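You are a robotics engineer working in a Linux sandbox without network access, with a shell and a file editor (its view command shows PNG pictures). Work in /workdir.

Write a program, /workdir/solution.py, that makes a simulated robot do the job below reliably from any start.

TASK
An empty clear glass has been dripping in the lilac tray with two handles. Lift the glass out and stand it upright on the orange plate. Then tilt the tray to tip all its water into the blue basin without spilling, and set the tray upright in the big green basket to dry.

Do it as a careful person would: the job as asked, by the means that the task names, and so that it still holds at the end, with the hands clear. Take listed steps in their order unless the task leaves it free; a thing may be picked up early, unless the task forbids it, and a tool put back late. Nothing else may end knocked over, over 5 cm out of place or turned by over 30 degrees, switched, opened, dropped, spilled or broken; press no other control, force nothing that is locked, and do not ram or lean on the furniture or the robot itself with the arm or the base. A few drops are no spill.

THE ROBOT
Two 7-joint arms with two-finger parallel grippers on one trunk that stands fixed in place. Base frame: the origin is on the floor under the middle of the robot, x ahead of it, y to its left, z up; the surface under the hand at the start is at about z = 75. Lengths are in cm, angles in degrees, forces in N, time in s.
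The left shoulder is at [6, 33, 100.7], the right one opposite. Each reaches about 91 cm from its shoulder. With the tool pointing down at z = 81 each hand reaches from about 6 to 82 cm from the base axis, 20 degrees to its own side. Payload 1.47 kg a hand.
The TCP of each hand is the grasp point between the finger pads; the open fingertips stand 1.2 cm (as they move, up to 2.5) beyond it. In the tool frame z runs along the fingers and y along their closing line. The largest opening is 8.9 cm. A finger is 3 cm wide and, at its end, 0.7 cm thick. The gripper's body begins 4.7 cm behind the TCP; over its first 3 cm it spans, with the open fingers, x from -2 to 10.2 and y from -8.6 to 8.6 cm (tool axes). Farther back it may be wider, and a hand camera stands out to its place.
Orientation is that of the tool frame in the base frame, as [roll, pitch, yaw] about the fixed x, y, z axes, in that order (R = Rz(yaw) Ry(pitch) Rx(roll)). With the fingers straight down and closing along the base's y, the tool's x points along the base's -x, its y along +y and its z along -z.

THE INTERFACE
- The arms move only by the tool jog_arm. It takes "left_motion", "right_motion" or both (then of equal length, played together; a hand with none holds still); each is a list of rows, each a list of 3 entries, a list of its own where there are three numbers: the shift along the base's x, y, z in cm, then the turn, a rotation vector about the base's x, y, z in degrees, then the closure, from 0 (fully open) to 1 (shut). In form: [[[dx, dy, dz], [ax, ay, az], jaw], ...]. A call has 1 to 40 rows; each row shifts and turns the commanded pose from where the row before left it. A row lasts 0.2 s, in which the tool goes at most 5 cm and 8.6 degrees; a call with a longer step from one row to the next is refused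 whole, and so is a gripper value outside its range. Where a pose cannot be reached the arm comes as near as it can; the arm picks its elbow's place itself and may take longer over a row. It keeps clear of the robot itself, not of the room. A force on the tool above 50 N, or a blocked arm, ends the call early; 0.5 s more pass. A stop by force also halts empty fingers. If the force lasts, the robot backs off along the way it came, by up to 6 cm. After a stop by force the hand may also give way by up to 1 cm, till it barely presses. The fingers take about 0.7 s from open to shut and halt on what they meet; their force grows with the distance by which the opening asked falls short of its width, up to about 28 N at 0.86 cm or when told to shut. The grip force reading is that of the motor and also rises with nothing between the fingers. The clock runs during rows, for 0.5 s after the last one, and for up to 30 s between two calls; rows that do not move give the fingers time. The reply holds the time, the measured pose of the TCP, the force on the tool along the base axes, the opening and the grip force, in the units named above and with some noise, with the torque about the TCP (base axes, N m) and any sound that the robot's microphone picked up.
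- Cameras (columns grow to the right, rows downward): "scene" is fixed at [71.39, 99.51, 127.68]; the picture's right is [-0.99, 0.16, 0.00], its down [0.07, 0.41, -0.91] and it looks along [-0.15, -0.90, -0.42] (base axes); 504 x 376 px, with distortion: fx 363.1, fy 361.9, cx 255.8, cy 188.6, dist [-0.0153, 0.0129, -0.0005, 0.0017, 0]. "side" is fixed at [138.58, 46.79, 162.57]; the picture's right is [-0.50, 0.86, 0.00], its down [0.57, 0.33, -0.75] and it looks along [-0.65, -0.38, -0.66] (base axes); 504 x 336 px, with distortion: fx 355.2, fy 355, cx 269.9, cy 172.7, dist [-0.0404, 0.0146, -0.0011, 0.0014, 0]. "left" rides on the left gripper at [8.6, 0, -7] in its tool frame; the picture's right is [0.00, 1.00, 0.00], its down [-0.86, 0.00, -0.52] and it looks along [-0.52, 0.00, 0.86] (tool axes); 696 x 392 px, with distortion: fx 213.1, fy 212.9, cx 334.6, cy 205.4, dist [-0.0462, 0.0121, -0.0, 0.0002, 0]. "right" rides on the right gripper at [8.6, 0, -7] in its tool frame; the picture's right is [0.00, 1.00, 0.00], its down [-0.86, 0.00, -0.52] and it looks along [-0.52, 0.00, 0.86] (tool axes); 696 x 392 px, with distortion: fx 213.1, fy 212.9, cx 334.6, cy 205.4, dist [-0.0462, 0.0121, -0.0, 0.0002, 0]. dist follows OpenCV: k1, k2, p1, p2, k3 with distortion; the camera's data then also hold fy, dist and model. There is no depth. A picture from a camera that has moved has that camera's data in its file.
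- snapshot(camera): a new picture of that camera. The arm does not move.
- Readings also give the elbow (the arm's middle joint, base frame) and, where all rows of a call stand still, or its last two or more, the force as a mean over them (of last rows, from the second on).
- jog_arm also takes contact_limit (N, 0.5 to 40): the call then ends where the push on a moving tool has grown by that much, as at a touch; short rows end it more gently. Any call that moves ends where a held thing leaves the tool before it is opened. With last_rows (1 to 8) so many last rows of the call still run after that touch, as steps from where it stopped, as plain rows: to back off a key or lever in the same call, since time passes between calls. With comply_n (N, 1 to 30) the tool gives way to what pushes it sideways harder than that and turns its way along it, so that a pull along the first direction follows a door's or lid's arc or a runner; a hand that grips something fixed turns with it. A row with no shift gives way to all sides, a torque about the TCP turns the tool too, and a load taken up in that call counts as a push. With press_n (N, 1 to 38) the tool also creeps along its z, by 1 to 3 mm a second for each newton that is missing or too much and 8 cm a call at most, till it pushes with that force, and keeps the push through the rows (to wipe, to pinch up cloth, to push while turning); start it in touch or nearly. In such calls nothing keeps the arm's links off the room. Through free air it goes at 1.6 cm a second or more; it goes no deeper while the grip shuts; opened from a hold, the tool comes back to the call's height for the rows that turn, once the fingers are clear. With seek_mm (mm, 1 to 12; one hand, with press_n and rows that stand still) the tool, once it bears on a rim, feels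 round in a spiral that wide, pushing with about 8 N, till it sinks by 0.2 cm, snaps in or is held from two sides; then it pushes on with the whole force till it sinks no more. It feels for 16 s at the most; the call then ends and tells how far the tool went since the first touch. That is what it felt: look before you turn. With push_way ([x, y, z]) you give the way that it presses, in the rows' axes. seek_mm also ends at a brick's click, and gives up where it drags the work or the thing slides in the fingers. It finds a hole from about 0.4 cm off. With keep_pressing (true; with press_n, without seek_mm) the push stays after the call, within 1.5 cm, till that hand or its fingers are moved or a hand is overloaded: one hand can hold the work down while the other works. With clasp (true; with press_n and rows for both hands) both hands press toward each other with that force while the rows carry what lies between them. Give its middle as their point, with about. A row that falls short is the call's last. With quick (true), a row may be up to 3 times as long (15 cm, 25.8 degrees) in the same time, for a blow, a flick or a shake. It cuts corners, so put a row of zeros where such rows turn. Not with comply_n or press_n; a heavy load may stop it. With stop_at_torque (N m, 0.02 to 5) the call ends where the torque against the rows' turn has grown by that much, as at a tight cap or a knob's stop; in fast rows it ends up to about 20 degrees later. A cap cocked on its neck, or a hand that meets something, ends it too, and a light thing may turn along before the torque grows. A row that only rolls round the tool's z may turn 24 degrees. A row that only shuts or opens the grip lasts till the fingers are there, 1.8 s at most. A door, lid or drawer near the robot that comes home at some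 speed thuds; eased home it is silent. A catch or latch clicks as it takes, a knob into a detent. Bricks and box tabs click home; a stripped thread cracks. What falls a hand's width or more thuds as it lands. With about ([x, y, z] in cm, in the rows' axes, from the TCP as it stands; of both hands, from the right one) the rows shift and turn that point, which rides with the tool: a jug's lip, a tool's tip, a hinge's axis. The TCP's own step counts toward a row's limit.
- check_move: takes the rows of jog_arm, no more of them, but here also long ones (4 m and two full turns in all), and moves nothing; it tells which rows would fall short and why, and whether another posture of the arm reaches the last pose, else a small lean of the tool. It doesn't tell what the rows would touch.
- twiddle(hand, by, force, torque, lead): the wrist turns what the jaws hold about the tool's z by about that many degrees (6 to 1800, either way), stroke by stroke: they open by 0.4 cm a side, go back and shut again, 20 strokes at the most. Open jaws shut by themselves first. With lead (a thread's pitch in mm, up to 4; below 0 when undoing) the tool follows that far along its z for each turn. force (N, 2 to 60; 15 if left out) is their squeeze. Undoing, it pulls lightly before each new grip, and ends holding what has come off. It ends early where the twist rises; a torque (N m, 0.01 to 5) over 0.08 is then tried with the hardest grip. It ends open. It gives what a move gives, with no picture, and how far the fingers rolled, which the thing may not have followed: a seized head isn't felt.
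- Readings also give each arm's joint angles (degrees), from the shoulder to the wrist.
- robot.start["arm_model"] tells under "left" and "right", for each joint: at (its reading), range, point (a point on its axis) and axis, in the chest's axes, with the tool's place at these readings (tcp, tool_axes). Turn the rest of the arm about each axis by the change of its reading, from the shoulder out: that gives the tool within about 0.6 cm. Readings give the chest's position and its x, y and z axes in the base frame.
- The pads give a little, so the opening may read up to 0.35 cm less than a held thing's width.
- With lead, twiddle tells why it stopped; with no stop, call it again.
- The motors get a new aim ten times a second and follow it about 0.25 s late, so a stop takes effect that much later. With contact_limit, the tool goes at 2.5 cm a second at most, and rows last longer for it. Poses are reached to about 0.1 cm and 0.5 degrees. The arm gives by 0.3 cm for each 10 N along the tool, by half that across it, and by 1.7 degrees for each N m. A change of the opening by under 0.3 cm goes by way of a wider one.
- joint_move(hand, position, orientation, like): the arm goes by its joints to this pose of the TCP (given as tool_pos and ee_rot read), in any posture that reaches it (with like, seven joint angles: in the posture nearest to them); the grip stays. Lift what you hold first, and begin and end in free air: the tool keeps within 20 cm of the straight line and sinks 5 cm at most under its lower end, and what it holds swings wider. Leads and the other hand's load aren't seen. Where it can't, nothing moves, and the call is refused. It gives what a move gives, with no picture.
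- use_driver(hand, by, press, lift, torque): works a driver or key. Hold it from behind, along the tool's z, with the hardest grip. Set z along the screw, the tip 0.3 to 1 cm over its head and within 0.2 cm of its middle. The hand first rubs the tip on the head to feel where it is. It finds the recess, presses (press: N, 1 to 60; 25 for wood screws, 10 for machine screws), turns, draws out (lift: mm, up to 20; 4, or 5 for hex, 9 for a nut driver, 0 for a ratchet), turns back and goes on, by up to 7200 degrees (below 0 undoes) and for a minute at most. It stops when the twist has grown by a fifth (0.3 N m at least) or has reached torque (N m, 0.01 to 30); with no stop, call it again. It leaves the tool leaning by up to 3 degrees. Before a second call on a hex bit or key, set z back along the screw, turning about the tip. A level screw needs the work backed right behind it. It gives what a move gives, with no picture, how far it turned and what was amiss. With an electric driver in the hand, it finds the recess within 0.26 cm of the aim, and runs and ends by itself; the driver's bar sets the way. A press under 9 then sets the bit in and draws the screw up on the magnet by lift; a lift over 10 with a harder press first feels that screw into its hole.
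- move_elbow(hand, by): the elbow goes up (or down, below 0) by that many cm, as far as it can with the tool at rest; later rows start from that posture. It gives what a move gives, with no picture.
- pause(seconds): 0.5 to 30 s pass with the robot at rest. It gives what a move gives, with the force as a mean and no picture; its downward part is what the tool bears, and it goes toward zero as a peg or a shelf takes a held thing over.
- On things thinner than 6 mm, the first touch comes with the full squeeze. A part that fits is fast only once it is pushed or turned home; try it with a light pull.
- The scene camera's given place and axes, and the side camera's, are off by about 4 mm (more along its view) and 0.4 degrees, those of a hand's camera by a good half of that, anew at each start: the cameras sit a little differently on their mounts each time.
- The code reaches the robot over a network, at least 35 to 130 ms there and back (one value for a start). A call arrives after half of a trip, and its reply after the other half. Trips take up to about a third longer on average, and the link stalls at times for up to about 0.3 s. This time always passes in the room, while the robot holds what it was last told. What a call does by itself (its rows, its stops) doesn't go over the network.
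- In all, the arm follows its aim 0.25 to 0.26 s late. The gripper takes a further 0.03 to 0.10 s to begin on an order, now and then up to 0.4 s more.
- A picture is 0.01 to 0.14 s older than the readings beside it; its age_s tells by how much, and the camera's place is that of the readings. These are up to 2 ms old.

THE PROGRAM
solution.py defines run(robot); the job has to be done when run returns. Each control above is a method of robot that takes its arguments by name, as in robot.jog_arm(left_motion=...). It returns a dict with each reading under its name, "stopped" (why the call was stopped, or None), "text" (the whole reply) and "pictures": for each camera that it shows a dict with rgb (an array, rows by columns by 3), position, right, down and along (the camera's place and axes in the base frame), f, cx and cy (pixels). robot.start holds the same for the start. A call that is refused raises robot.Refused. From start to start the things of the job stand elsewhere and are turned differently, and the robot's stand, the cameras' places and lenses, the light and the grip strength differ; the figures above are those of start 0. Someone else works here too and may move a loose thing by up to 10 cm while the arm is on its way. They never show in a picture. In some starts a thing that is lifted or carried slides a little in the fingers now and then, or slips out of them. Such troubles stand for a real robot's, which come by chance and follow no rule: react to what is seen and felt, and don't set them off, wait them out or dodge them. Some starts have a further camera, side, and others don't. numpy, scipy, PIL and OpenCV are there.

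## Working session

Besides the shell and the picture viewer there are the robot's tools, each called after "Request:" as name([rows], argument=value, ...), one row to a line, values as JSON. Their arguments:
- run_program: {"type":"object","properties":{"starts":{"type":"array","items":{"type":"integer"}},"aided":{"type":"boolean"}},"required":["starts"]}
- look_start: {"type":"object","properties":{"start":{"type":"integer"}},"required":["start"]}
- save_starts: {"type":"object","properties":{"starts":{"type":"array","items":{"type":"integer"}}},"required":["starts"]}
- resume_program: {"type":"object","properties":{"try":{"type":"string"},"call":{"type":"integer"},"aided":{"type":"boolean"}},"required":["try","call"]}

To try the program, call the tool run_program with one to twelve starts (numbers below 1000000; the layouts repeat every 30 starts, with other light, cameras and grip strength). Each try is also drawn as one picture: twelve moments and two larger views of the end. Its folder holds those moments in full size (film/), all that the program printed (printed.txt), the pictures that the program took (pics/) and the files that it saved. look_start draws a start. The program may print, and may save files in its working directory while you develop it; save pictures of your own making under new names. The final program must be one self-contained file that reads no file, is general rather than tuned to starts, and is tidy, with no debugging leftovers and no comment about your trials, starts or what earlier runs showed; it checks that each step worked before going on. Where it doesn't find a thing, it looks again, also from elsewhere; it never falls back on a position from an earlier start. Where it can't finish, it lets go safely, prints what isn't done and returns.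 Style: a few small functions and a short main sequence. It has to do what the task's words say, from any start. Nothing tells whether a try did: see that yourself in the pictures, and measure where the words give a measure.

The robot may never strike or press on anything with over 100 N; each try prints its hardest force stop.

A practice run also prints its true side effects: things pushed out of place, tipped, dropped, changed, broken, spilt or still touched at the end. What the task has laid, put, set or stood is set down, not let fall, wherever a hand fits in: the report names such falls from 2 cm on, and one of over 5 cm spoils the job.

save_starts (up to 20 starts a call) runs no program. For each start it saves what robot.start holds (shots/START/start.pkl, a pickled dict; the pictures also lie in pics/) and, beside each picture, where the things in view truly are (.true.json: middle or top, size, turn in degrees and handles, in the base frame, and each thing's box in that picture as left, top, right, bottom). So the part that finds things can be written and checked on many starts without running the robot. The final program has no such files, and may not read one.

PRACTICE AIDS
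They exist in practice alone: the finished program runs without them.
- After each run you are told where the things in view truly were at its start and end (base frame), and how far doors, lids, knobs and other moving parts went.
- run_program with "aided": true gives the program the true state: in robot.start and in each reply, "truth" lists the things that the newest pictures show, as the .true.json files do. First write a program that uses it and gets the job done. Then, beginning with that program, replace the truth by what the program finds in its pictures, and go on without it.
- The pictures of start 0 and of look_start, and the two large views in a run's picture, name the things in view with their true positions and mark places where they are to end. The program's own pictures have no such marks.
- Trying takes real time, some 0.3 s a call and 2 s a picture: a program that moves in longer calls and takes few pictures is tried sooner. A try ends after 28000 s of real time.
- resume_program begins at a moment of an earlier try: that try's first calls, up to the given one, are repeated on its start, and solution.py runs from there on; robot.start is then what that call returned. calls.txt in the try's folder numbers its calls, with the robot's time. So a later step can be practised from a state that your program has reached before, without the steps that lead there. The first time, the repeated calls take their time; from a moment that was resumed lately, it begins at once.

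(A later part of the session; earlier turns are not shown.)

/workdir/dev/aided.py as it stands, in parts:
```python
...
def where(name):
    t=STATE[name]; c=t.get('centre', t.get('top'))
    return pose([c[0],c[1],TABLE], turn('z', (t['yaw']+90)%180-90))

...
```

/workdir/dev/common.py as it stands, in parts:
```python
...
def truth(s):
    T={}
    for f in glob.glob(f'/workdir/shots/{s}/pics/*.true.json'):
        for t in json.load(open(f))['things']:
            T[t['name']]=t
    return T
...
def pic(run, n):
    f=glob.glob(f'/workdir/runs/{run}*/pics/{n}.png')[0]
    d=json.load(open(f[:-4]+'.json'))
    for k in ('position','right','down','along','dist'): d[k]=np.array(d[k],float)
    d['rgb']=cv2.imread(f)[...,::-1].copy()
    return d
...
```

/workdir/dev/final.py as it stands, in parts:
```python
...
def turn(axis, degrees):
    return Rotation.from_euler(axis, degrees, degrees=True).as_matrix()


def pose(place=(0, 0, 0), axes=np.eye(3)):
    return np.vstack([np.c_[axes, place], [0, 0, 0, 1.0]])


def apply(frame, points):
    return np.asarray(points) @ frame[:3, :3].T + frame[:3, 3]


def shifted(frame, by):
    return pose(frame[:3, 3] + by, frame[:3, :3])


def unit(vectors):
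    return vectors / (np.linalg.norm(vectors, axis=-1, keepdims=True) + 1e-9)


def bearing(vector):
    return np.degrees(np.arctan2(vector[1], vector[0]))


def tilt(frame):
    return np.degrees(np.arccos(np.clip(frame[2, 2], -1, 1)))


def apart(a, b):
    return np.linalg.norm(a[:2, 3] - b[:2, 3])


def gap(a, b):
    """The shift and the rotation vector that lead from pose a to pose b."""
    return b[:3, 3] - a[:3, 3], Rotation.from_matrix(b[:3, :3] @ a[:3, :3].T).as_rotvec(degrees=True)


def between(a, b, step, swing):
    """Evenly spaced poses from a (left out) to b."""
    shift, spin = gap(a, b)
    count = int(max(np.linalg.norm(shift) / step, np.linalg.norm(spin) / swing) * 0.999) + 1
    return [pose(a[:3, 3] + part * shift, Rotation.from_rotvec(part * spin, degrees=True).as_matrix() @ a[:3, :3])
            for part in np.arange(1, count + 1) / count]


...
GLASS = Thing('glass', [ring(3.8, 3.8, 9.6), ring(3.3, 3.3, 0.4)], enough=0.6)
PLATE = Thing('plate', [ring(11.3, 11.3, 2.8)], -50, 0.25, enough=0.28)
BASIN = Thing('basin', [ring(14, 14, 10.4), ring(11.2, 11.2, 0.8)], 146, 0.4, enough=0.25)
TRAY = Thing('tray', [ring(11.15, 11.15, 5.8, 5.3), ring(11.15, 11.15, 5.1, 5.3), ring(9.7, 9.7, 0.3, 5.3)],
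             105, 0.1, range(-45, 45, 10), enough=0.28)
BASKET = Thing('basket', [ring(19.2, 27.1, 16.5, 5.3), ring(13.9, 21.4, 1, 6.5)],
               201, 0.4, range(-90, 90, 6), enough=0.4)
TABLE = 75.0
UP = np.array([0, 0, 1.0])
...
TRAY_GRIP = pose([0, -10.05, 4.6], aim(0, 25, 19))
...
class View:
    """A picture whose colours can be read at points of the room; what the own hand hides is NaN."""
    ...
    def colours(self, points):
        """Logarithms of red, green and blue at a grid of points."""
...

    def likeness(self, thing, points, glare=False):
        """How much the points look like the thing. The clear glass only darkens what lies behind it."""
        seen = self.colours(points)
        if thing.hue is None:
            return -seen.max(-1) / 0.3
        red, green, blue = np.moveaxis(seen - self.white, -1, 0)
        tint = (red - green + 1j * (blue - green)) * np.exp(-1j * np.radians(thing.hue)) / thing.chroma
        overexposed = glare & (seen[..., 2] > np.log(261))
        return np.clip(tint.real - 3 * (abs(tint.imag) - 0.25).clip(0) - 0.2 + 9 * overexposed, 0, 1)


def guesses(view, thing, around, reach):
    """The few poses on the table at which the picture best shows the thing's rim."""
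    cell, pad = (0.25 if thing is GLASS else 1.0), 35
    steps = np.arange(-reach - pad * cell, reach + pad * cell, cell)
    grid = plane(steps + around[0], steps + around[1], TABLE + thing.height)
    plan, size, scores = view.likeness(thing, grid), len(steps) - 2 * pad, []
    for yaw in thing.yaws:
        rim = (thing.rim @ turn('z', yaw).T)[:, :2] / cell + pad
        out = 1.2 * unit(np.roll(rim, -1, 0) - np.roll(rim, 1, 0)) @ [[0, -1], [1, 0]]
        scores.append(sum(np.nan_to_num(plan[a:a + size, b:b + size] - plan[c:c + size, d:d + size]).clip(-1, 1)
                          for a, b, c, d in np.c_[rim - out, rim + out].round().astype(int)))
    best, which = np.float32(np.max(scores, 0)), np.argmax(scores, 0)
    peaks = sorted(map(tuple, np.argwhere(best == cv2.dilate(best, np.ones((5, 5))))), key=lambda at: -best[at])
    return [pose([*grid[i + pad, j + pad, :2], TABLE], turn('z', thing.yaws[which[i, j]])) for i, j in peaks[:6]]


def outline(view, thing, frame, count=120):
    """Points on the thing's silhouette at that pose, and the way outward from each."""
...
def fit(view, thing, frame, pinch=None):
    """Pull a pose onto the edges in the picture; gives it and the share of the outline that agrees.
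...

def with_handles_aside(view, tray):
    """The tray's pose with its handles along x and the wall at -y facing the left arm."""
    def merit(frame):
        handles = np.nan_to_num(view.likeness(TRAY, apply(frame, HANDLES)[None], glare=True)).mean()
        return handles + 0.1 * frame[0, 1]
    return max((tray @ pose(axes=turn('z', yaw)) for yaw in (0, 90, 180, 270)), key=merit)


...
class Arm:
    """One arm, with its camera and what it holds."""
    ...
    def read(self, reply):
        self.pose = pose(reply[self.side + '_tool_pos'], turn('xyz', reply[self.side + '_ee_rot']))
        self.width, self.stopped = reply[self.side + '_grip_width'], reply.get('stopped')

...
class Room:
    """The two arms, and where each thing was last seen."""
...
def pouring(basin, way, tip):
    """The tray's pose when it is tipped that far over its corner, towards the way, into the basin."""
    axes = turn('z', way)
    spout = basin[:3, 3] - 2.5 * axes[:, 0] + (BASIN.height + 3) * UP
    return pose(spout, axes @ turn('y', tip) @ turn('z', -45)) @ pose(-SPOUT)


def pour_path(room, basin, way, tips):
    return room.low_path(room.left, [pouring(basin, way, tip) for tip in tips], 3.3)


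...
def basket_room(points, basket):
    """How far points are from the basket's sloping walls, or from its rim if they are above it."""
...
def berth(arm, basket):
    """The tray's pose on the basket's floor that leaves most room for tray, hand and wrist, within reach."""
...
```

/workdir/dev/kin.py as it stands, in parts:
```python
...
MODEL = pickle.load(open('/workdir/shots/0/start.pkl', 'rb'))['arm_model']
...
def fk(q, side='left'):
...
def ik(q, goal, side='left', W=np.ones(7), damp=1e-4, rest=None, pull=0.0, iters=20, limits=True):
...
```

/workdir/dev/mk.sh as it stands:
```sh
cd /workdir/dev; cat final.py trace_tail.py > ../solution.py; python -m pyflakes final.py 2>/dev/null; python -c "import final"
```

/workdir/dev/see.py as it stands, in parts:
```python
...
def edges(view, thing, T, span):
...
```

View /workdir/dev/v/m1.png

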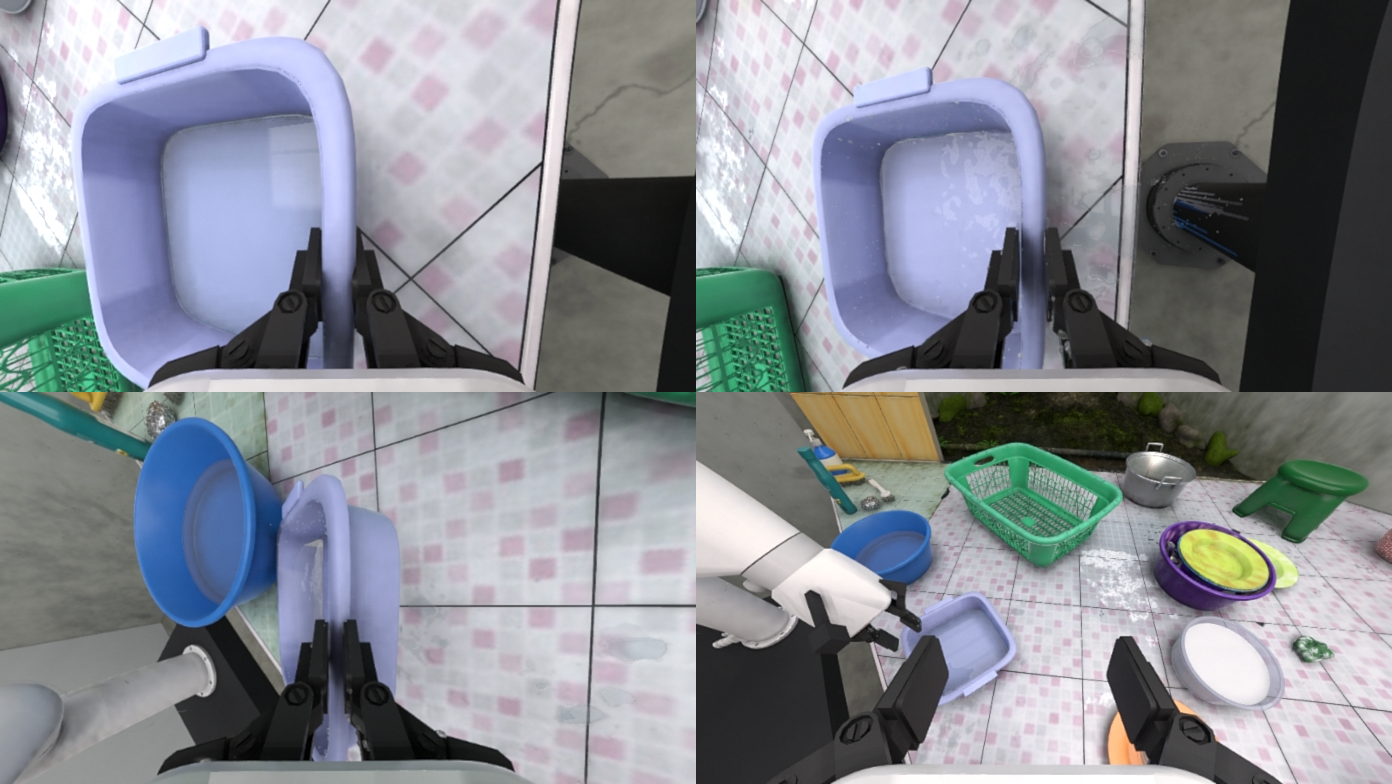

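```bash
cd /workdir/dev; cat > sim.py <<'EOF'
from kin import *
from common import truth
from final import *
import final as F
def layout(s):
    T = truth(s); g = lambda n: pose([*(T[n].get('centre') or T[n]['top'])[:2], TABLE], turn('z', (T[n]['yaw'] + 90) % 180 - 90))
    return {TRAY: g('deep tray') @ pose(axes=turn('z', -90)), BASIN: g('rinsing basin'), BASKET: g('basket'), PLATE: g('deep plate')}
LAY = [layout(s) for s in range(30)]
class A:
    side = 'left'; load = TRAY
    outward = F.Arm.outward
def swivel(q, side='left'):
    P = fk(q, side)[2]; u = unit(P[4] - P[0]); up = unit(UP - u * u[2]); left = np.cross(up, u); e = P[3] - P[0]
    return np.degrees(np.arctan2(e @ left, e @ up))
def with_swivel(q, T, want, side='left'):
    q = ik(q, T, side, limits=False)
    for _ in range(200):
        J = fk(q, side)[1]; n = np.linalg.svd(J)[2][-1]
        d = want - swivel(q, side)
        if abs(d) < 0.5: break
        s = (swivel(q + n * 0.5, side) - swivel(q, side)) / 0.5
        q = ik(q + n * np.clip(d / s, -4, 4), T, side, limits=False)
    return q
def follow(q, T, path, step=2.5, swing=5, side='left'):
    Q = []
    for b in path:
        for p in between(T, b, step, swing):
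            q = ik(q, p, side, iters=6); Q.append((q, np.linalg.norm(gap(fk(q, side)[0], p)[0]) + np.linalg.norm(gap(fk(q, side)[0], p)[1]) / 3))
        T = b
    return q, T, Q
def stages(L, grip=TRAY_GRIP, back=4, height=16, extra=90):
    arm = A(); arm.hold = grip
    room = F.Room.__new__(F.Room); room.at = dict(L); room.left = arm
    tray, basin, basket = L[TRAY], L[BASIN], L[BASKET]
    way = bearing(arm.outward(basin)) + extra
    up = tray @ pose([0, -back, height])
    pres = pouring(basin, way, 0); pres[2, 3] = TABLE + height
    b = berth(arm, basket); bk = -arm.outward(basket); goal = b @ grip
    return [('hover', [tray @ pose([0, 0, 20]) @ grip]), ('grip', [tray @ pose([0, -2.2, 7]) @ grip, tray @ grip]),
            ('lift', [tray @ pose([0, -1, 2]) @ grip, tray @ pose([0, -back, 3.5]) @ grip, up @ grip]),
            ('carry', [f @ grip for f in between(up, pres, 2, 5)]),
            ('pour', pour_path(room, basin, way, range(0, 107, 5))), ('back', pour_path(room, basin, way, range(105, -1, -7))),
            ('basket', [f @ grip for f in between(shifted(pres, 3 * UP), shifted(b, 3 * bk + 19 * UP), 2, 5)]),
            ('down', [shifted(goal, bk + 11 * UP), goal])]
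RNG = np.array(MODEL['left']['range'])
def runsim(S, sw, q0=(36, -8, 6, 134, 17, 24, -65)):
    T = S[0][1][0]; q = with_swivel(np.array(q0, float), T, sw); out = {'hover': [(q, 0)]}
    for name, path in S[1:]:
        q, T, out[name] = follow(q, T, path)
    return out
def judge(out):
    Q = np.array([q for v in out.values() for q, _ in v]); E = max(e for v in out.values() for _, e in v)
    margin = np.minimum(Q - RNG[:, 0], RNG[:, 1] - Q).min()
    jump = abs(np.diff(Q, axis=0)).max()
    low = min(fk(q)[2][3][2] for q in Q[::3])
    return margin, E, jump, low
if __name__ == '__main__':
    SS = [stages(L) for L in LAY[::3]]
    for sw in (-40, -20, 0, 15, 30, 45, 60, 75):
        R = [runsim(S, sw) for S in SS]; Jd = np.array([judge(o) for o in R])
        print(sw, 'margin', Jd[:, 0].min().round(), 'err', Jd[:, 1].max().round(1), 'jump', Jd[:, 2].max().round(), np.median(Jd[:, 2]).round(), 'elbow low', Jd[:, 3].min().round())
        for k, v in R[0].items(): print('     ', k.ljust(7), v[-1][0].round().astype(int).tolist(), round(swivel(v[-1][0])), end='')
        print()
EOF
time python sim.py
```

```text
-40 margin 9.0 err 0.0 jump 14.0 10.0 elbow low 101.0
      hover   [-44, -37, 75, 127, 66, 49, -98] -40      grip    [-71, -42, 114, 130, 102, 35, -126] -38      lift    [-33, -33, 73, 136, 66, 39, -97] -34      carry   [-103, -73, 87, 76, 43, 91, 39] -81      pour    [-166, -37, 117, 89, 91, 126, 8] -35      back    [-102, -72, 90, 79, 42, 87, 41] -78      basket  [-149, -65, 117, 43, 55, 61, -41] -57      down    [-158, -85, 122, 30, 58, 48, -36] -58
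-20 margin 0.0 err 3.1 jump 42.0 38.0 elbow low 103.0
      hover   [-31, -19, 69, 129, 47, 35, -87] -20      grip    [-93, -26, 139, 129, 95, 17, -131] -17      lift    [-87, 13, 132, 141, -11, 17, -43] 11      carry   [-124, -36, 144, 79, -9, 80, 69] -22      pour    [-175, -29, 135, 90, 81, 117, 8] -22      back    [-113, -44, 127, 82, 3, 76, 63] -35      basket  [-161, -54, 158, 46, 13, 52, -29] -19      down    [-165, -78, 160, 34, 14, 40, -27] -20
0 margin 23.0 err 0.0 jump 19.0 17.0 elbow low 101.0
      hover   [39, -7, 3, 132, 17, 26, -66] 0      grip    [23, 23, 28, 131, 73, -6, -123] 10      lift    [47, -9, -1, 141, 15, 18, -62] 0      carry   [26, 32, 8, 78, -32, 86, 82] 4      pour    [-31, 23, 2, 91, 66, 102, 12] 1      back    [25, 33, 8, 80, -33, 83, 84] 5      basket  [-1, 55, 24, 45, -32, 55, -13] 20      down    [3, 78, 20, 32, -35, 43, -12] 19
15 margin 0.0 err 22.0 jump 34.0 33.0 elbow low 103.0
      hover   [105, -15, -62, 132, -13, 25, -44] 15      grip    [175, -19, -154, 145, -10, -12, -49] 8      lift    [96, -14, -52, 141, -14, 18, -40] 12      carry   [58, 37, -40, 79, -7, 80, 68] -24      pour    [0, 28, -40, 90, 79, 115, 9] -18      back    [59, 39, -40, 82, -6, 76, 69] -24      basket  [15, 53, -13, 46, 4, 51, -26] -11      down    [13, 77, -12, 34, 4, 39, -24] -12
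30 margin 0.0 err 16.2 jump 26.0 24.0 elbow low 102.0
      hover   [120, -28, -75, 130, -39, 31, -26] 30      grip    [175, -25, -158, 129, -88, -5, 20] 9      lift    [115, -24, -71, 139, -41, 23, -21] 25      carry   [67, 44, -55, 79, 4, 79, 61] -36      pour    [6, 30, -48, 89, 83, 118, 8] -23      back    [68, 45, -56, 82, 6, 76, 61] -37      basket  [20, 55, -25, 46, 16, 52, -30] -21      down    [16, 78, -22, 34, 17, 40, -28] -22
45 margin 8.0 err 0.0 jump 26.0 16.0 elbow low 102.0
      hover   [126, -41, -77, 128, -56, 41, -15] 45      grip    [156, -41, -122, 129, -95, 16, 15] 34      lift    [122, -35, -76, 137, -56, 31, -10] 36      carry   [71, 48, -62, 79, 11, 80, 57] -43      pour    [7, 31, -51, 89, 84, 120, 8] -25      back    [71, 49, -62, 81, 12, 77, 58] -44      basket  [22, 56, -31, 46, 21, 53, -32] -26      down    [17, 79, -27, 33, 23, 41, -30] -27
60 margin 0.0 err 3.5 jump 17.0 14.0 elbow low 101.0
      hover   [131, -55, -75, 126, -68, 52, -9] 60      grip    [145, -59, -107, 130, -102, 34, 11] 55      lift    [129, -52, -76, 135, -73, 46, -2] 55      carry   [175, -45, -123, 75, -59, 101, 94] 39      pour    [98, -82, -78, 96, -12, 72, 58] 92      back    [175, -46, -124, 78, -60, 98, 96] 38      basket  [168, -66, -112, 42, -75, 68, -5] 62      down    [175, -86, -117, 28, -81, 54, -7] 63
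75 margin 0.0 err 5.5 jump 11.0 8.0 elbow low 94.0
      hover   [136, -68, -72, 126, -78, 65, -5] 75      grip    [140, -76, -100, 131, -108, 49, 6] 73      lift    [134, -68, -74, 134, -83, 61, 2] 72      carry   [172, -50, -113, 74, -66, 106, 97] 48      pour    [102, -94, -69, 95, -26, 75, 68] 107      back    [172, -50, -115, 77, -66, 103, 98] 47      basket  [167, -68, -108, 42, -79, 69, -5] 65      down    [175, -87, -113, 28, -84, 55, -7] 67
real	1m2.222s
user	1m1.033s
sys	0m1.336s
```

```bash
cd /workdir/dev; cat > sim2.py <<'EOF'
from sim import *
SS = [stages(L) for L in LAY[::3]]
for sw in (-5, -12, -20, -30, -40, -55):
    R = [runsim(S, sw, (136, 37, -105, 127, 66, 49, -98)) for S in SS]; Jd = np.array([judge(o) for o in R])
    Q = np.array([q for o in R for v in o.values() for q, _ in v])
    print(sw, 'margin', Jd[:, 0].min().round(), 'err', Jd[:, 1].max().round(1), 'jump', Jd[:, 2].max().round(), np.median(Jd[:, 2]).round(), 'elbow low', Jd[:, 3].min().round(), 'min', Q.min(0).round(), 'max', Q.max(0).round())
    for k, v in R[0].items(): print('  ', k, str(v[-1][0].round().astype(int).tolist()).replace(' ', ''), round(swivel(v[-1][0])), end='')
    print()
EOF
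time python sim2.py
```

```text
-5 margin -21.0 err 20.1 jump 37.0 29.0 elbow low 101.0 min [  -3.  -58. -166.   34.  -42.  -12. -154.] max [196.  85.  -3. 151.  94. 124.  89.]
   hover [187,8,-146,131,25,27,-72] -5   grip [175,-19,-151,145,0,-12,-58] 9   lift [96,-14,-52,141,-14,17,-40] 12   carry [58,37,-39,79,-7,80,68] -24   pour [0,28,-40,90,79,115,9] -18   back [59,38,-40,82,-6,76,69] -24   basket [15,53,-13,46,3,51,-26] -11   down [13,77,-12,34,4,39,-24] -12
-12 margin -3.0 err 21.0 jump 36.0 27.0 elbow low 101.0 min [  -3.  -57. -153.   34.  -42.  -12. -154.] max [178.  85.  -2. 151.  94. 124.  89.]
   hover [162,13,-122,130,36,30,-80] -12   grip [175,-19,-153,145,-5,-12,-53] 9   lift [95,-14,-51,141,-13,17,-41] 11   carry [57,37,-38,79,-8,80,69] -23   pour [0,27,-39,90,79,115,9] -18   back [58,38,-39,82,-7,76,69] -24   basket [15,53,-12,46,3,51,-26] -10   down [13,77,-12,34,3,39,-24] -11
-20 margin 1.0 err 0.0 jump 43.0 38.0 elbow low 103.0 min [ -21.  -54. -136.   34.  -42.  -11. -157.] max [174.  86.  20. 151.  96. 118.  92.]
   hover [149,19,-111,129,47,35,-87] -20   grip [87,26,-41,129,95,17,-131] -17   lift [92,-13,-48,141,-11,17,-43] 11   carry [56,36,-36,79,-9,80,69] -22   pour [-1,27,-38,90,78,114,9] -17   back [57,38,-37,82,-8,76,70] -22   basket [14,53,-11,46,1,51,-25] -9   down [12,77,-10,34,2,39,-23] -10
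-30 margin 18.0 err 0.0 jump 42.0 28.0 elbow low 102.0 min [ -52.  -23. -141.   30.  -69.  -11. -138.] max [157.  84.  52. 156.  99. 125.  98.]
   hover [141,28,-107,128,57,42,-93] -30   grip [101,34,-56,129,99,26,-129] -28   lift [157,22,-113,137,54,29,-90] -22   carry [77,69,-89,77,39,89,42] -76   pour [13,36,-61,89,89,125,8] -33   back [78,69,-86,80,38,85,43] -73   basket [30,63,-58,44,49,59,-40] -51   down [22,84,-53,30,52,47,-36] -52
-40 margin 20.0 err 0.0 jump 14.0 10.0 elbow low 101.0 min [  14.  -14. -135.   30.   35.   24. -142.] max [155.  87. -43. 150. 103. 126.  42.]
   hover [136,37,-105,127,66,49,-98] -40   grip [109,42,-66,130,102,35,-126] -38   lift [147,33,-107,136,67,39,-97] -34   carry [77,73,-93,76,43,91,39] -81   pour [14,37,-63,89,91,126,8] -35   back [78,73,-90,79,42,88,41] -78   basket [31,65,-63,43,55,61,-41] -57   down [23,85,-58,30,58,48,-36] -58
-55 margin 29.0 err 0.0 jump 21.0 9.0 elbow low 101.0 min [  15.  -24. -129.   29.  -25.   34. -136.] max [144.  89.  -8. 149. 108. 128.  86.]
   hover [130,50,-107,126,76,61,-102] -55   grip [115,57,-76,131,107,49,-122] -54   lift [140,49,-106,135,79,54,-102] -52   carry [76,77,-98,76,48,94,37] -88   pour [15,38,-65,89,92,128,8] -37   back [77,77,-94,79,47,91,39] -85   basket [32,67,-70,43,62,63,-42] -64   down [23,87,-65,29,66,50,-37] -65
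real	0m34.907s
user	0m33.722s
sys	0m1.340s
```

```bash
cd /workdir/dev; cat > sim3.py <<'EOF'
from sim import *
import sys
rs = np.random.RandomState(int(sys.argv[1]))
LIKE = np.array([132, 45, -106, 126, 72, 57, -100.0])
def nearest(T, like):
    q = ik(like, fk(like)[0]); T0 = fk(q)[0]
    for p in between(T0, T, 3, 6): q = ik(q, p, limits=False)
    for _ in range(30):
        n = np.linalg.svd(fk(q)[1])[2][-1]; q = ik(q + n * np.clip(n @ (like - q), -4, 4), T, limits=False)
    return q
def forearm(q, L):
    T, J, P = fk(q); ax = J[3:, 4]; ax = ax * np.sign(ax @ (P[3] - P[4]))
    pts = P[4] + np.outer(np.arange(0, 34, 2), ax)
    return basket_room(pts, L[BASKET]).min() - 4.6
bad = 0
for s in range(30):
    L = dict(LAY[s]); amp = float(sys.argv[2])
    for t in (TRAY, BASIN, BASKET): L[t] = pose([*(rs.uniform(-1, 1, 2) * amp * (0.5 if t is BASKET else 1)), 0]) @ L[t] @ pose(axes=turn('z', rs.uniform(-4, 4) * amp * (t is TRAY)))
    S = stages(L, extra=float(sys.argv[3]))
    T = S[0][1][0]; q = nearest(T, LIKE); out = {'hover': [(q, 0)]}
    for name, path in S[1:]: q, T, out[name] = follow(q, T, path)
    m, e, j, low = judge(out); c = min(forearm(q, L) for q, _ in out['down'][-3:])
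    if m < 15 or e > 0.3 or j > 20 or c < 1.5 or s < 2:
        print(s, 'margin %.0f err %.1f jump %.0f low %.0f forearm %.1f' % (m, e, j, low, c), 'sw', round(swivel(out['hover'][0][0])), *[k + str(out[k][-1][0].round().astype(int).tolist()).replace(' ', '') for k in ('carry', 'pour', 'back', 'down')])
EOF
(python sim3.py 0 0 90 > v/o1.txt &  python sim3.py 1 7 90 > v/o2.txt; wait); cat v/o1.txt; echo; cat v/o2.txt
```

```text
0 margin 31 err 0.0 jump 7 low 102 forearm 2.6 sw -49 carry[76,75,-96,76,47,93,38] pour[15,38,-64,89,92,127,8] back[77,75,-93,79,45,89,40] down[23,87,-63,29,63,49,-37]
1 margin 32 err 0.0 jump 8 low 101 forearm 2.3 sw -48 carry[83,76,-99,85,46,92,36] pour[19,32,-68,97,86,126,4] back[85,74,-93,88,44,88,39] down[32,86,-66,34,58,51,-20]
11 margin 31 err 0.0 jump 23 low 108 forearm 3.2 sw -49 carry[97,77,-101,98,45,92,36] pour[80,-22,-104,112,49,90,14] back[54,18,-19,103,-22,75,86] down[25,65,-10,53,-18,40,15]

0 margin 16 err 0.0 jump 17 low 101 forearm 2.2 sw -32 carry[88,77,-99,83,47,93,36] pour[25,34,-67,95,87,127,5] back[90,75,-94,86,45,88,39] down[32,85,-65,37,61,49,-29]
1 margin 33 err 0.0 jump 13 low 104 forearm 2.6 sw -55 carry[82,77,-100,93,46,92,36] pour[15,25,-69,104,78,123,2] back[84,72,-94,96,42,85,40] down[30,85,-61,34,56,48,-26]
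12 margin 15 err 0.0 jump 27 low 104 forearm 5.0 sw -30 carry[-19,15,50,107,-36,86,98] pour[-43,1,-9,118,61,107,3] back[-22,18,53,109,-39,84,102] down[6,77,42,37,-74,67,41]
21 margin 22 err 0.5 jump 11 low 102 forearm 4.2 sw -35 carry[76,77,-98,79,48,94,37] pour[14,37,-66,92,90,127,7] back[77,76,-94,82,46,90,39] down[18,85,-48,24,63,50,-65]
26 margin 14 err 0.0 jump 20 low 104 forearm 2.4 sw -30 carry[82,78,-101,92,47,93,35] pour[15,27,-69,103,80,124,2] back[83,74,-95,95,43,86,39] down[38,85,-72,41,53,57,2]
```

```bash
cd /workdir/dev; cat > ds.py <<'EOF'
# compact data set of tray pictures with truth
import pickle, glob, numpy as np, os
import final as F
from common import start
def build():
    out = []
    for f in sorted(glob.glob('/workdir/runs/0*/log.pkl')):
        run = f.split('/')[-2]
        if int(run[:3]) < 7 or int(run[:3]) in (10, 11): continue
        L = pickle.load(open(f, 'rb')); s = int(run.split('start')[1])
        white = {}
        for c in ('left', 'right'):
            from common import pic
            white[c] = F.View(pic(run + '/', '000_' + c) if False else load(run, c)).white
        seen = {}
        for k, e in enumerate(L):
            t = e['truth'].get('deep tray')
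            if t is None or e['cam'] not in white: continue
            key = (e['tag'], e['cam']); seen[key] = seen.get(key, 0) + 1
            if seen[key] > 3: continue
            out.append(dict(run=run, k=k, tag=e['tag'], cam=e['cam'], pic=e['pic'], t=t, truth=e['truth'], poses=e.get('poses'), white=white[e['cam']]))
    return out
def load(run, c):
    import json, cv2
    f = f'/workdir/runs/{run}/pics/000_{c}.png'
    d = json.load(open(f[:-4] + '.json')); d['rgb'] = cv2.imread(f)[..., ::-1].copy(); return d
if __name__ == '__main__':
    D = build()
    keep = ('park', 'watch', 'tray', 'tray2', 'held', 'basin', 'above', 'poured', 'done', 'survey/find', 'stand_glass/pick_glass/find')
    D = [d for d in D if d['tag'] in keep or 'tray' in d['tag']]
    pickle.dump(D, open('/tmp/ds.pkl', 'wb')); print(len(D))
EOF
ls ../runs/013_start30/pics | head -5; python ds.py; free -g | head -2; df -h /workdir /tmp | cat
```

```text
000_left.json
000_left.png
000_right.json
000_right.png
000_scene.json
750
               total        used        free      shared  buff/cache   available
Mem:               3           0           1           0           1           3
Filesystem      Size  Used Avail Use% Mounted on
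/dev/vda        252G  4.1G   78G   5% /
/dev/vda        252G  4.1G   78G   5% /
```

```bash
cd /workdir/dev; cat > ev1.py <<'EOF'
# on-table tray fits, for variants of the burnt-rim rule
import pickle, sys, numpy as np, final as F
from final import *
np.set_printoptions(precision=2, suppress=True, linewidth=200)
D = pickle.load(open('/tmp/ds.pkl', 'rb'))
D = [d for d in D if d['t']['tilt'] == 0 and d['t']['centre'][2] < 78.2 and d['t']['centre'][0] < 70 and (d['tag'] in ('park', 'watch', 'tray', 'tray2', 'survey/find', 'stand_glass/pick_glass/find') or d['tag'].endswith(('pick_tray/find', 'pick_tray/reach_for')))]
D = [d for d in D if not (d['tag'] == 'survey/find' and d['cam'] == 'left' and d['k'] != 1)]
def variant(mode, LIP=1.3):
    def nearest_edges(view, thing, edge, out, span, glare):
        steps = np.linspace(-1.4, 1.4, 57) * span
        lines = edge[:, None] + out[:, None] * steps[:, None]
        like = view.likeness(thing, lines)
        burnt = lambda P: view.colours(P)[..., 2] > np.log(262)
        inner = lines - LIP * out[:, None]
        if mode == 1: like = np.where(burnt(lines), view.likeness(thing, inner) * ~burnt(inner), like)
        if mode == 2: like = np.maximum(like, burnt(lines) * np.nan_to_num(view.likeness(thing, inner)) * ~burnt(inner))
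        if mode == 3: like = np.maximum(like, burnt(lines) * np.nan_to_num(view.likeness(thing, inner)))
        if mode == 4:
            c = view.colours(lines); like = np.maximum(like, burnt(lines) * np.clip((np.log(262) - c[..., 0]) / 0.04, 0, 1))
        if mode == 5:
            c = view.colours(lines); room = np.log(267) - c[..., 1] - (view.white[2] - view.white[1])
            like = np.maximum(like, burnt(lines) * np.maximum(np.clip(room / 0.04 - 0.2, 0, 1), np.nan_to_num(view.likeness(thing, inner)) * ~burnt(inner)))
        sums = np.cumsum(like, 1)
        falls = np.nan_to_num(2 * sums[:, 8:-8] - sums[:, :-16] - sums[:, 16:]) / 8
        return steps[8:-8][falls.argmax(1)] + 0.025 * span, falls.max(1) * ~np.isnan(sums[:, -1])
    return nearest_edges
R = {}
modes = [0, 1, 2, 3, 4, 5]
rs = np.random.RandomState(0)
for d in D:
    for gain in (1, 1.15, 1.3):
        p = dict(d['pic']); p['rgb'] = np.uint8(np.clip(p['rgb'] * gain, 0, 255)); v = View(p, d['white'])
        T = pose([*d['t']['centre'][:2], TABLE], turn('z', d['t']['yaw'])); T0 = pose([*rs.uniform(-1, 1, 2), 0]) @ T @ pose(axes=turn('z', rs.uniform(-4, 4)))
        for m in modes:
            F.nearest_edges = variant(m); Tf, n = fit(v, TRAY, T0)
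            R.setdefault((gain, m), []).append([apart(Tf, T), abs(bearing(Tf[:3, 0]) - bearing(T[:3, 0])), n])
print(len(D))
for k, v in R.items():
    v = np.array(v); print(k, 'err p50/90/98/max', np.percentile(v[:, 0], [50, 90, 98, 100]), 'yaw', np.percentile(v[:, 1], [90, 100]), 'n min/p2/p10/p50', np.percentile(v[:, 2], [0, 2, 10, 50]))
EOF
time python ev1.py
```

```text
293
(1, 0) err p50/90/98/max [0.29 0.67 1.36 2.97] yaw [ 0.91 15.53] n min/p2/p10/p50 [0.16 0.35 0.48 0.66]
(1, 1) err p50/90/98/max [0.28 0.58 0.77 1.36] yaw [0.97 3.33] n min/p2/p10/p50 [0.28 0.37 0.51 0.65]
(1, 2) err p50/90/98/max [0.28 0.58 0.8  1.35] yaw [0.98 3.34] n min/p2/p10/p50 [0.28 0.37 0.51 0.65]
(1, 3) err p50/90/98/max [0.27 0.58 0.77 1.25] yaw [0.98 2.73] n min/p2/p10/p50 [0.28 0.37 0.5  0.64]
(1, 4) err p50/90/98/max [0.27 0.59 0.82 1.3 ] yaw [0.98 6.8 ] n min/p2/p10/p50 [0.27 0.37 0.48 0.64]
(1, 5) err p50/90/98/max [0.28 0.58 0.8  1.21] yaw [0.99 3.31] n min/p2/p10/p50 [0.28 0.37 0.5  0.65]
(1.15, 0) err p50/90/98/max [0.55 1.68 2.14 2.72] yaw [ 5.54 19.15] n min/p2/p10/p50 [-0.11  0.18  0.38  0.57]
(1.15, 1) err p50/90/98/max [0.32 0.72 1.2  3.05] yaw [1.42 3.35] n min/p2/p10/p50 [0.25 0.36 0.45 0.64]
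(1.15, 2) err p50/90/98/max [0.31 0.7  1.26 2.12] yaw [1.39 3.35] n min/p2/p10/p50 [0.28 0.37 0.45 0.65]
(1.15, 3) err p50/90/98/max [0.31 0.75 1.32 1.75] yaw [1.82 5.32] n min/p2/p10/p50 [0.24 0.34 0.43 0.62]
(1.15, 4) err p50/90/98/max [0.31 0.74 1.29 2.5 ] yaw [2.06 8.62] n min/p2/p10/p50 [0.17 0.31 0.41 0.58]
(1.15, 5) err p50/90/98/max [0.31 0.7  1.27 2.  ] yaw [1.39 3.4 ] n min/p2/p10/p50 [0.32 0.37 0.45 0.64]
(1.3, 0) err p50/90/98/max [1.44 2.15 2.7  4.13] yaw [ 6.7  23.35] n min/p2/p10/p50 [-0.09  0.03  0.24  0.42]
(1.3, 1) err p50/90/98/max [0.4  0.85 2.51 3.46] yaw [ 1.43 19.41] n min/p2/p10/p50 [0.1  0.22 0.38 0.57]
(1.3, 2) err p50/90/98/max [0.38 0.92 1.99 3.09] yaw [ 1.41 14.51] n min/p2/p10/p50 [0.12 0.23 0.39 0.59]
(1.3, 3) err p50/90/98/max [0.36 0.83 1.24 1.58] yaw [ 1.46 21.16] n min/p2/p10/p50 [0.16 0.32 0.44 0.64]
(1.3, 4) err p50/90/98/max [0.54 1.48 1.8  2.29] yaw [ 4.97 19.84] n min/p2/p10/p50 [0.12 0.24 0.38 0.51]
(1.3, 5) err p50/90/98/max [0.38 0.87 2.11 2.85] yaw [ 1.54 10.46] n min/p2/p10/p50 [0.02 0.24 0.39 0.59]
real	3m50.924s
user	3m47.900s
sys	0m3.036s
```

```bash
cd /workdir/dev; python - <<'EOF'
s = open('final.py').read()
a = s.index('    def likeness('); b = s.index('def guesses(')
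s = s[:a] + '''    def likeness(self, thing, points):
        """How much the points look like the thing. The clear glass only darkens what lies behind it."""
        seen = self.colours(points)
        if thing.hue is None:
            return -seen.max(-1) / 0.3
        red, green, blue = np.moveaxis(seen - self.white, -1, 0)
        tint = (red - green + 1j * (blue - green)) * np.exp(-1j * np.radians(thing.hue)) / thing.chroma
        return np.clip(tint.real - 3 * (abs(tint.imag) - 0.25).clip(0) - 0.2, 0, 1)

    def overexposed(self, points):
        return self.colours(points)[..., 2] > np.log(262)


''' + s[b:]
a = s.index('def nearest_edges('); b = s.index('def with_handles_aside(')
s = s[:a] + '''def edges(view, thing, frame, span):
    """The silhouette, how far outward of each point the likeness falls off most, and by how much.

    Where the tray's pale rim is overexposed, the wall just within stands in for it.
    """
    edge, out = outline(view, thing, frame)
    steps = np.linspace(-1.4, 1.4, 57) * span
    lines = edge[:, None] + out[:, None] * steps[:, None]
    likeness = view.likeness(thing, lines)
    if thing is TRAY:
        within = np.nan_to_num(view.likeness(thing, lines - 1.3 * out[:, None]))
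        likeness = np.maximum(likeness, within * view.overexposed(lines))
    sums = np.cumsum(likeness, 1)
    falls = np.nan_to_num(2 * sums[:, 8:-8] - sums[:, :-16] - sums[:, 16:]) / 8
    return edge, out, steps[8:-8][falls.argmax(1)] + 0.025 * span, falls.max(1) * ~np.isnan(sums[:, -1])


def fit(views, thing, frame, pivot=None):
    """Pull a pose onto the edges in the pictures; gives it and the share of the outlines that agrees.

    The thing stays flat on the table, unless a pivot is given about which it may swing.
    """
    stiffness = np.array([1e-3, 1e-3, 1e6, 1e9, 1e9, 1] if pivot is None else STIFF)
    pivot, moved = frame[:3, 3] if pivot is None else pivot, np.zeros(6)
    for span in np.array([3, 2, 1.2, 0.8, 0.8]) * (0.6 if thing is GLASS else 1):
        edge, out, offsets, falls = map(np.concatenate, zip(*(edges(view, thing, frame, span) for view in views)))
        effect, step = np.c_[out, np.cross(edge - pivot, out)], np.zeros(6)
        for _ in range(5):
            misses = (offsets - effect @ step) / (0.45 * span)
            weighted = effect.T * np.clip(2 * falls - 0.3, 0, 1) / (1 + misses ** 2) ** 2
            step = np.linalg.solve(weighted @ effect + np.diag(stiffness), weighted @ offsets - stiffness * moved)
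        frame = pose(pivot + step[:3], Rotation.from_rotvec(step[3:]).as_matrix()) @ pose(-pivot) @ frame
        pivot, moved = pivot + step[:3], moved + step
    overflows = np.concatenate([overflow(view, thing, frame) for view in views])
    return frame, np.where(overflows, -1, (falls > 0.25) & (abs(misses) < 1)).mean()


def overflow(view, thing, frame):
    """Where along the silhouette the thing's colour goes on beyond it."""
    edge, out = outline(view, thing, frame)
    beyond = view.likeness(thing, edge[:, None] + out[:, None] * np.linspace(1.5, 3.5, 9)[:, None])
    return np.nan_to_num(beyond).mean(1) > 0.3

STIFF = [2, 2, 2, 14, 14, 14]

''' + s[b:]
open('final.py', 'w').write(s)
EOF
cat > ev2.py <<'EOF'
# in-hand fits
import pickle, sys, numpy as np, final as F
from final import *
np.set_printoptions(precision=2, suppress=True, linewidth=200)
D = pickle.load(open('/tmp/ds.pkl', 'rb'))
E = {}
for d in D:
    if d['tag'] in ('held', 'basin', 'above'): E.setdefault((d['run'], d['tag']), {}).setdefault(d['cam'], d)
E = {k: v for k, v in E.items() if len(v) == 2}
R = {}; rs = np.random.RandomState(0)
for (run, tag), d in E.items():
    t = d['left']['t']; hand = d['left']['poses']['left']; T0 = hand @ np.linalg.inv(TRAY_GRIP)
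    V = {c: View(d[c]['pic'], d[c]['white']) for c in d}
    for cams in (('left',), ('left', 'right')):
        for st in ((2, 14), (0.5, 14), (0.1, 5)):
            for slide in (0, 2.5):
                F.STIFF = [st[0]] * 3 + [st[1]] * 3
                T, n = fit([V[c] for c in cams], TRAY, shifted(T0, slide * UP), hand[:3, 3] + UP)
                R.setdefault((len(cams), st, slide), []).append([np.linalg.norm(apply(T, [0, 0, 3.1]) - t['centre']), abs(tilt(T) - t['tilt']), n])
print(len(E))
for k, v in R.items():
    v = np.array(v); print(k, 'err p50/90/max', np.percentile(v[:, 0], [50, 90, 100]), 'tilt', np.percentile(v[:, 1], [50, 90, 100]), 'n min/p10/p50', np.percentile(v[:, 2], [0, 10, 50]))
EOF
time python ev2.py
```

```text
75
(1, (2, 14), 0) err p50/90/max [0.23 0.45 0.9 ] tilt [0.41 1.19 2.55] n min/p10/p50 [0.42 0.45 0.47]
(1, (2, 14), 2.5) err p50/90/max [2.33 3.03 4.41] tilt [4.35 6.77 7.7 ] n min/p10/p50 [0.05 0.06 0.1 ]
(1, (0.5, 14), 0) err p50/90/max [0.24 0.42 0.64] tilt [0.46 1.04 1.73] n min/p10/p50 [0.42 0.45 0.47]
(1, (0.5, 14), 2.5) err p50/90/max [2.24 2.96 4.25] tilt [2.19 5.94 6.74] n min/p10/p50 [0.06 0.06 0.11]
(1, (0.1, 5), 0) err p50/90/max [0.68 1.05 1.27] tilt [1.72 3.29 3.82] n min/p10/p50 [0.41 0.43 0.47]
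(1, (0.1, 5), 2.5) err p50/90/max [1.52 2.25 3.62] tilt [4.38 5.47 5.9 ] n min/p10/p50 [0.07 0.18 0.46]
(2, (2, 14), 0) err p50/90/max [0.41 0.69 0.95] tilt [0.64 1.97 3.53] n min/p10/p50 [0.3  0.39 0.5 ]
(2, (2, 14), 2.5) err p50/90/max [1.3  1.63 2.31] tilt [5.44 6.89 8.73] n min/p10/p50 [0.2  0.32 0.42]
(2, (0.5, 14), 0) err p50/90/max [0.47 0.95 1.32] tilt [0.99 2.36 4.06] n min/p10/p50 [0.4  0.43 0.5 ]
(2, (0.5, 14), 2.5) err p50/90/max [0.88 1.4  1.75] tilt [3.19 5.17 6.58] n min/p10/p50 [0.35 0.42 0.48]
(2, (0.1, 5), 0) err p50/90/max [0.58 1.15 1.74] tilt [1.32 3.4  4.8 ] n min/p10/p50 [0.4  0.43 0.5 ]
(2, (0.1, 5), 2.5) err p50/90/max [0.57 1.18 1.88] tilt [1.61 4.53 5.39] n min/p10/p50 [0.38 0.43 0.5 ]
real	0m56.168s
user	0m52.467s
sys	0m3.815s
```

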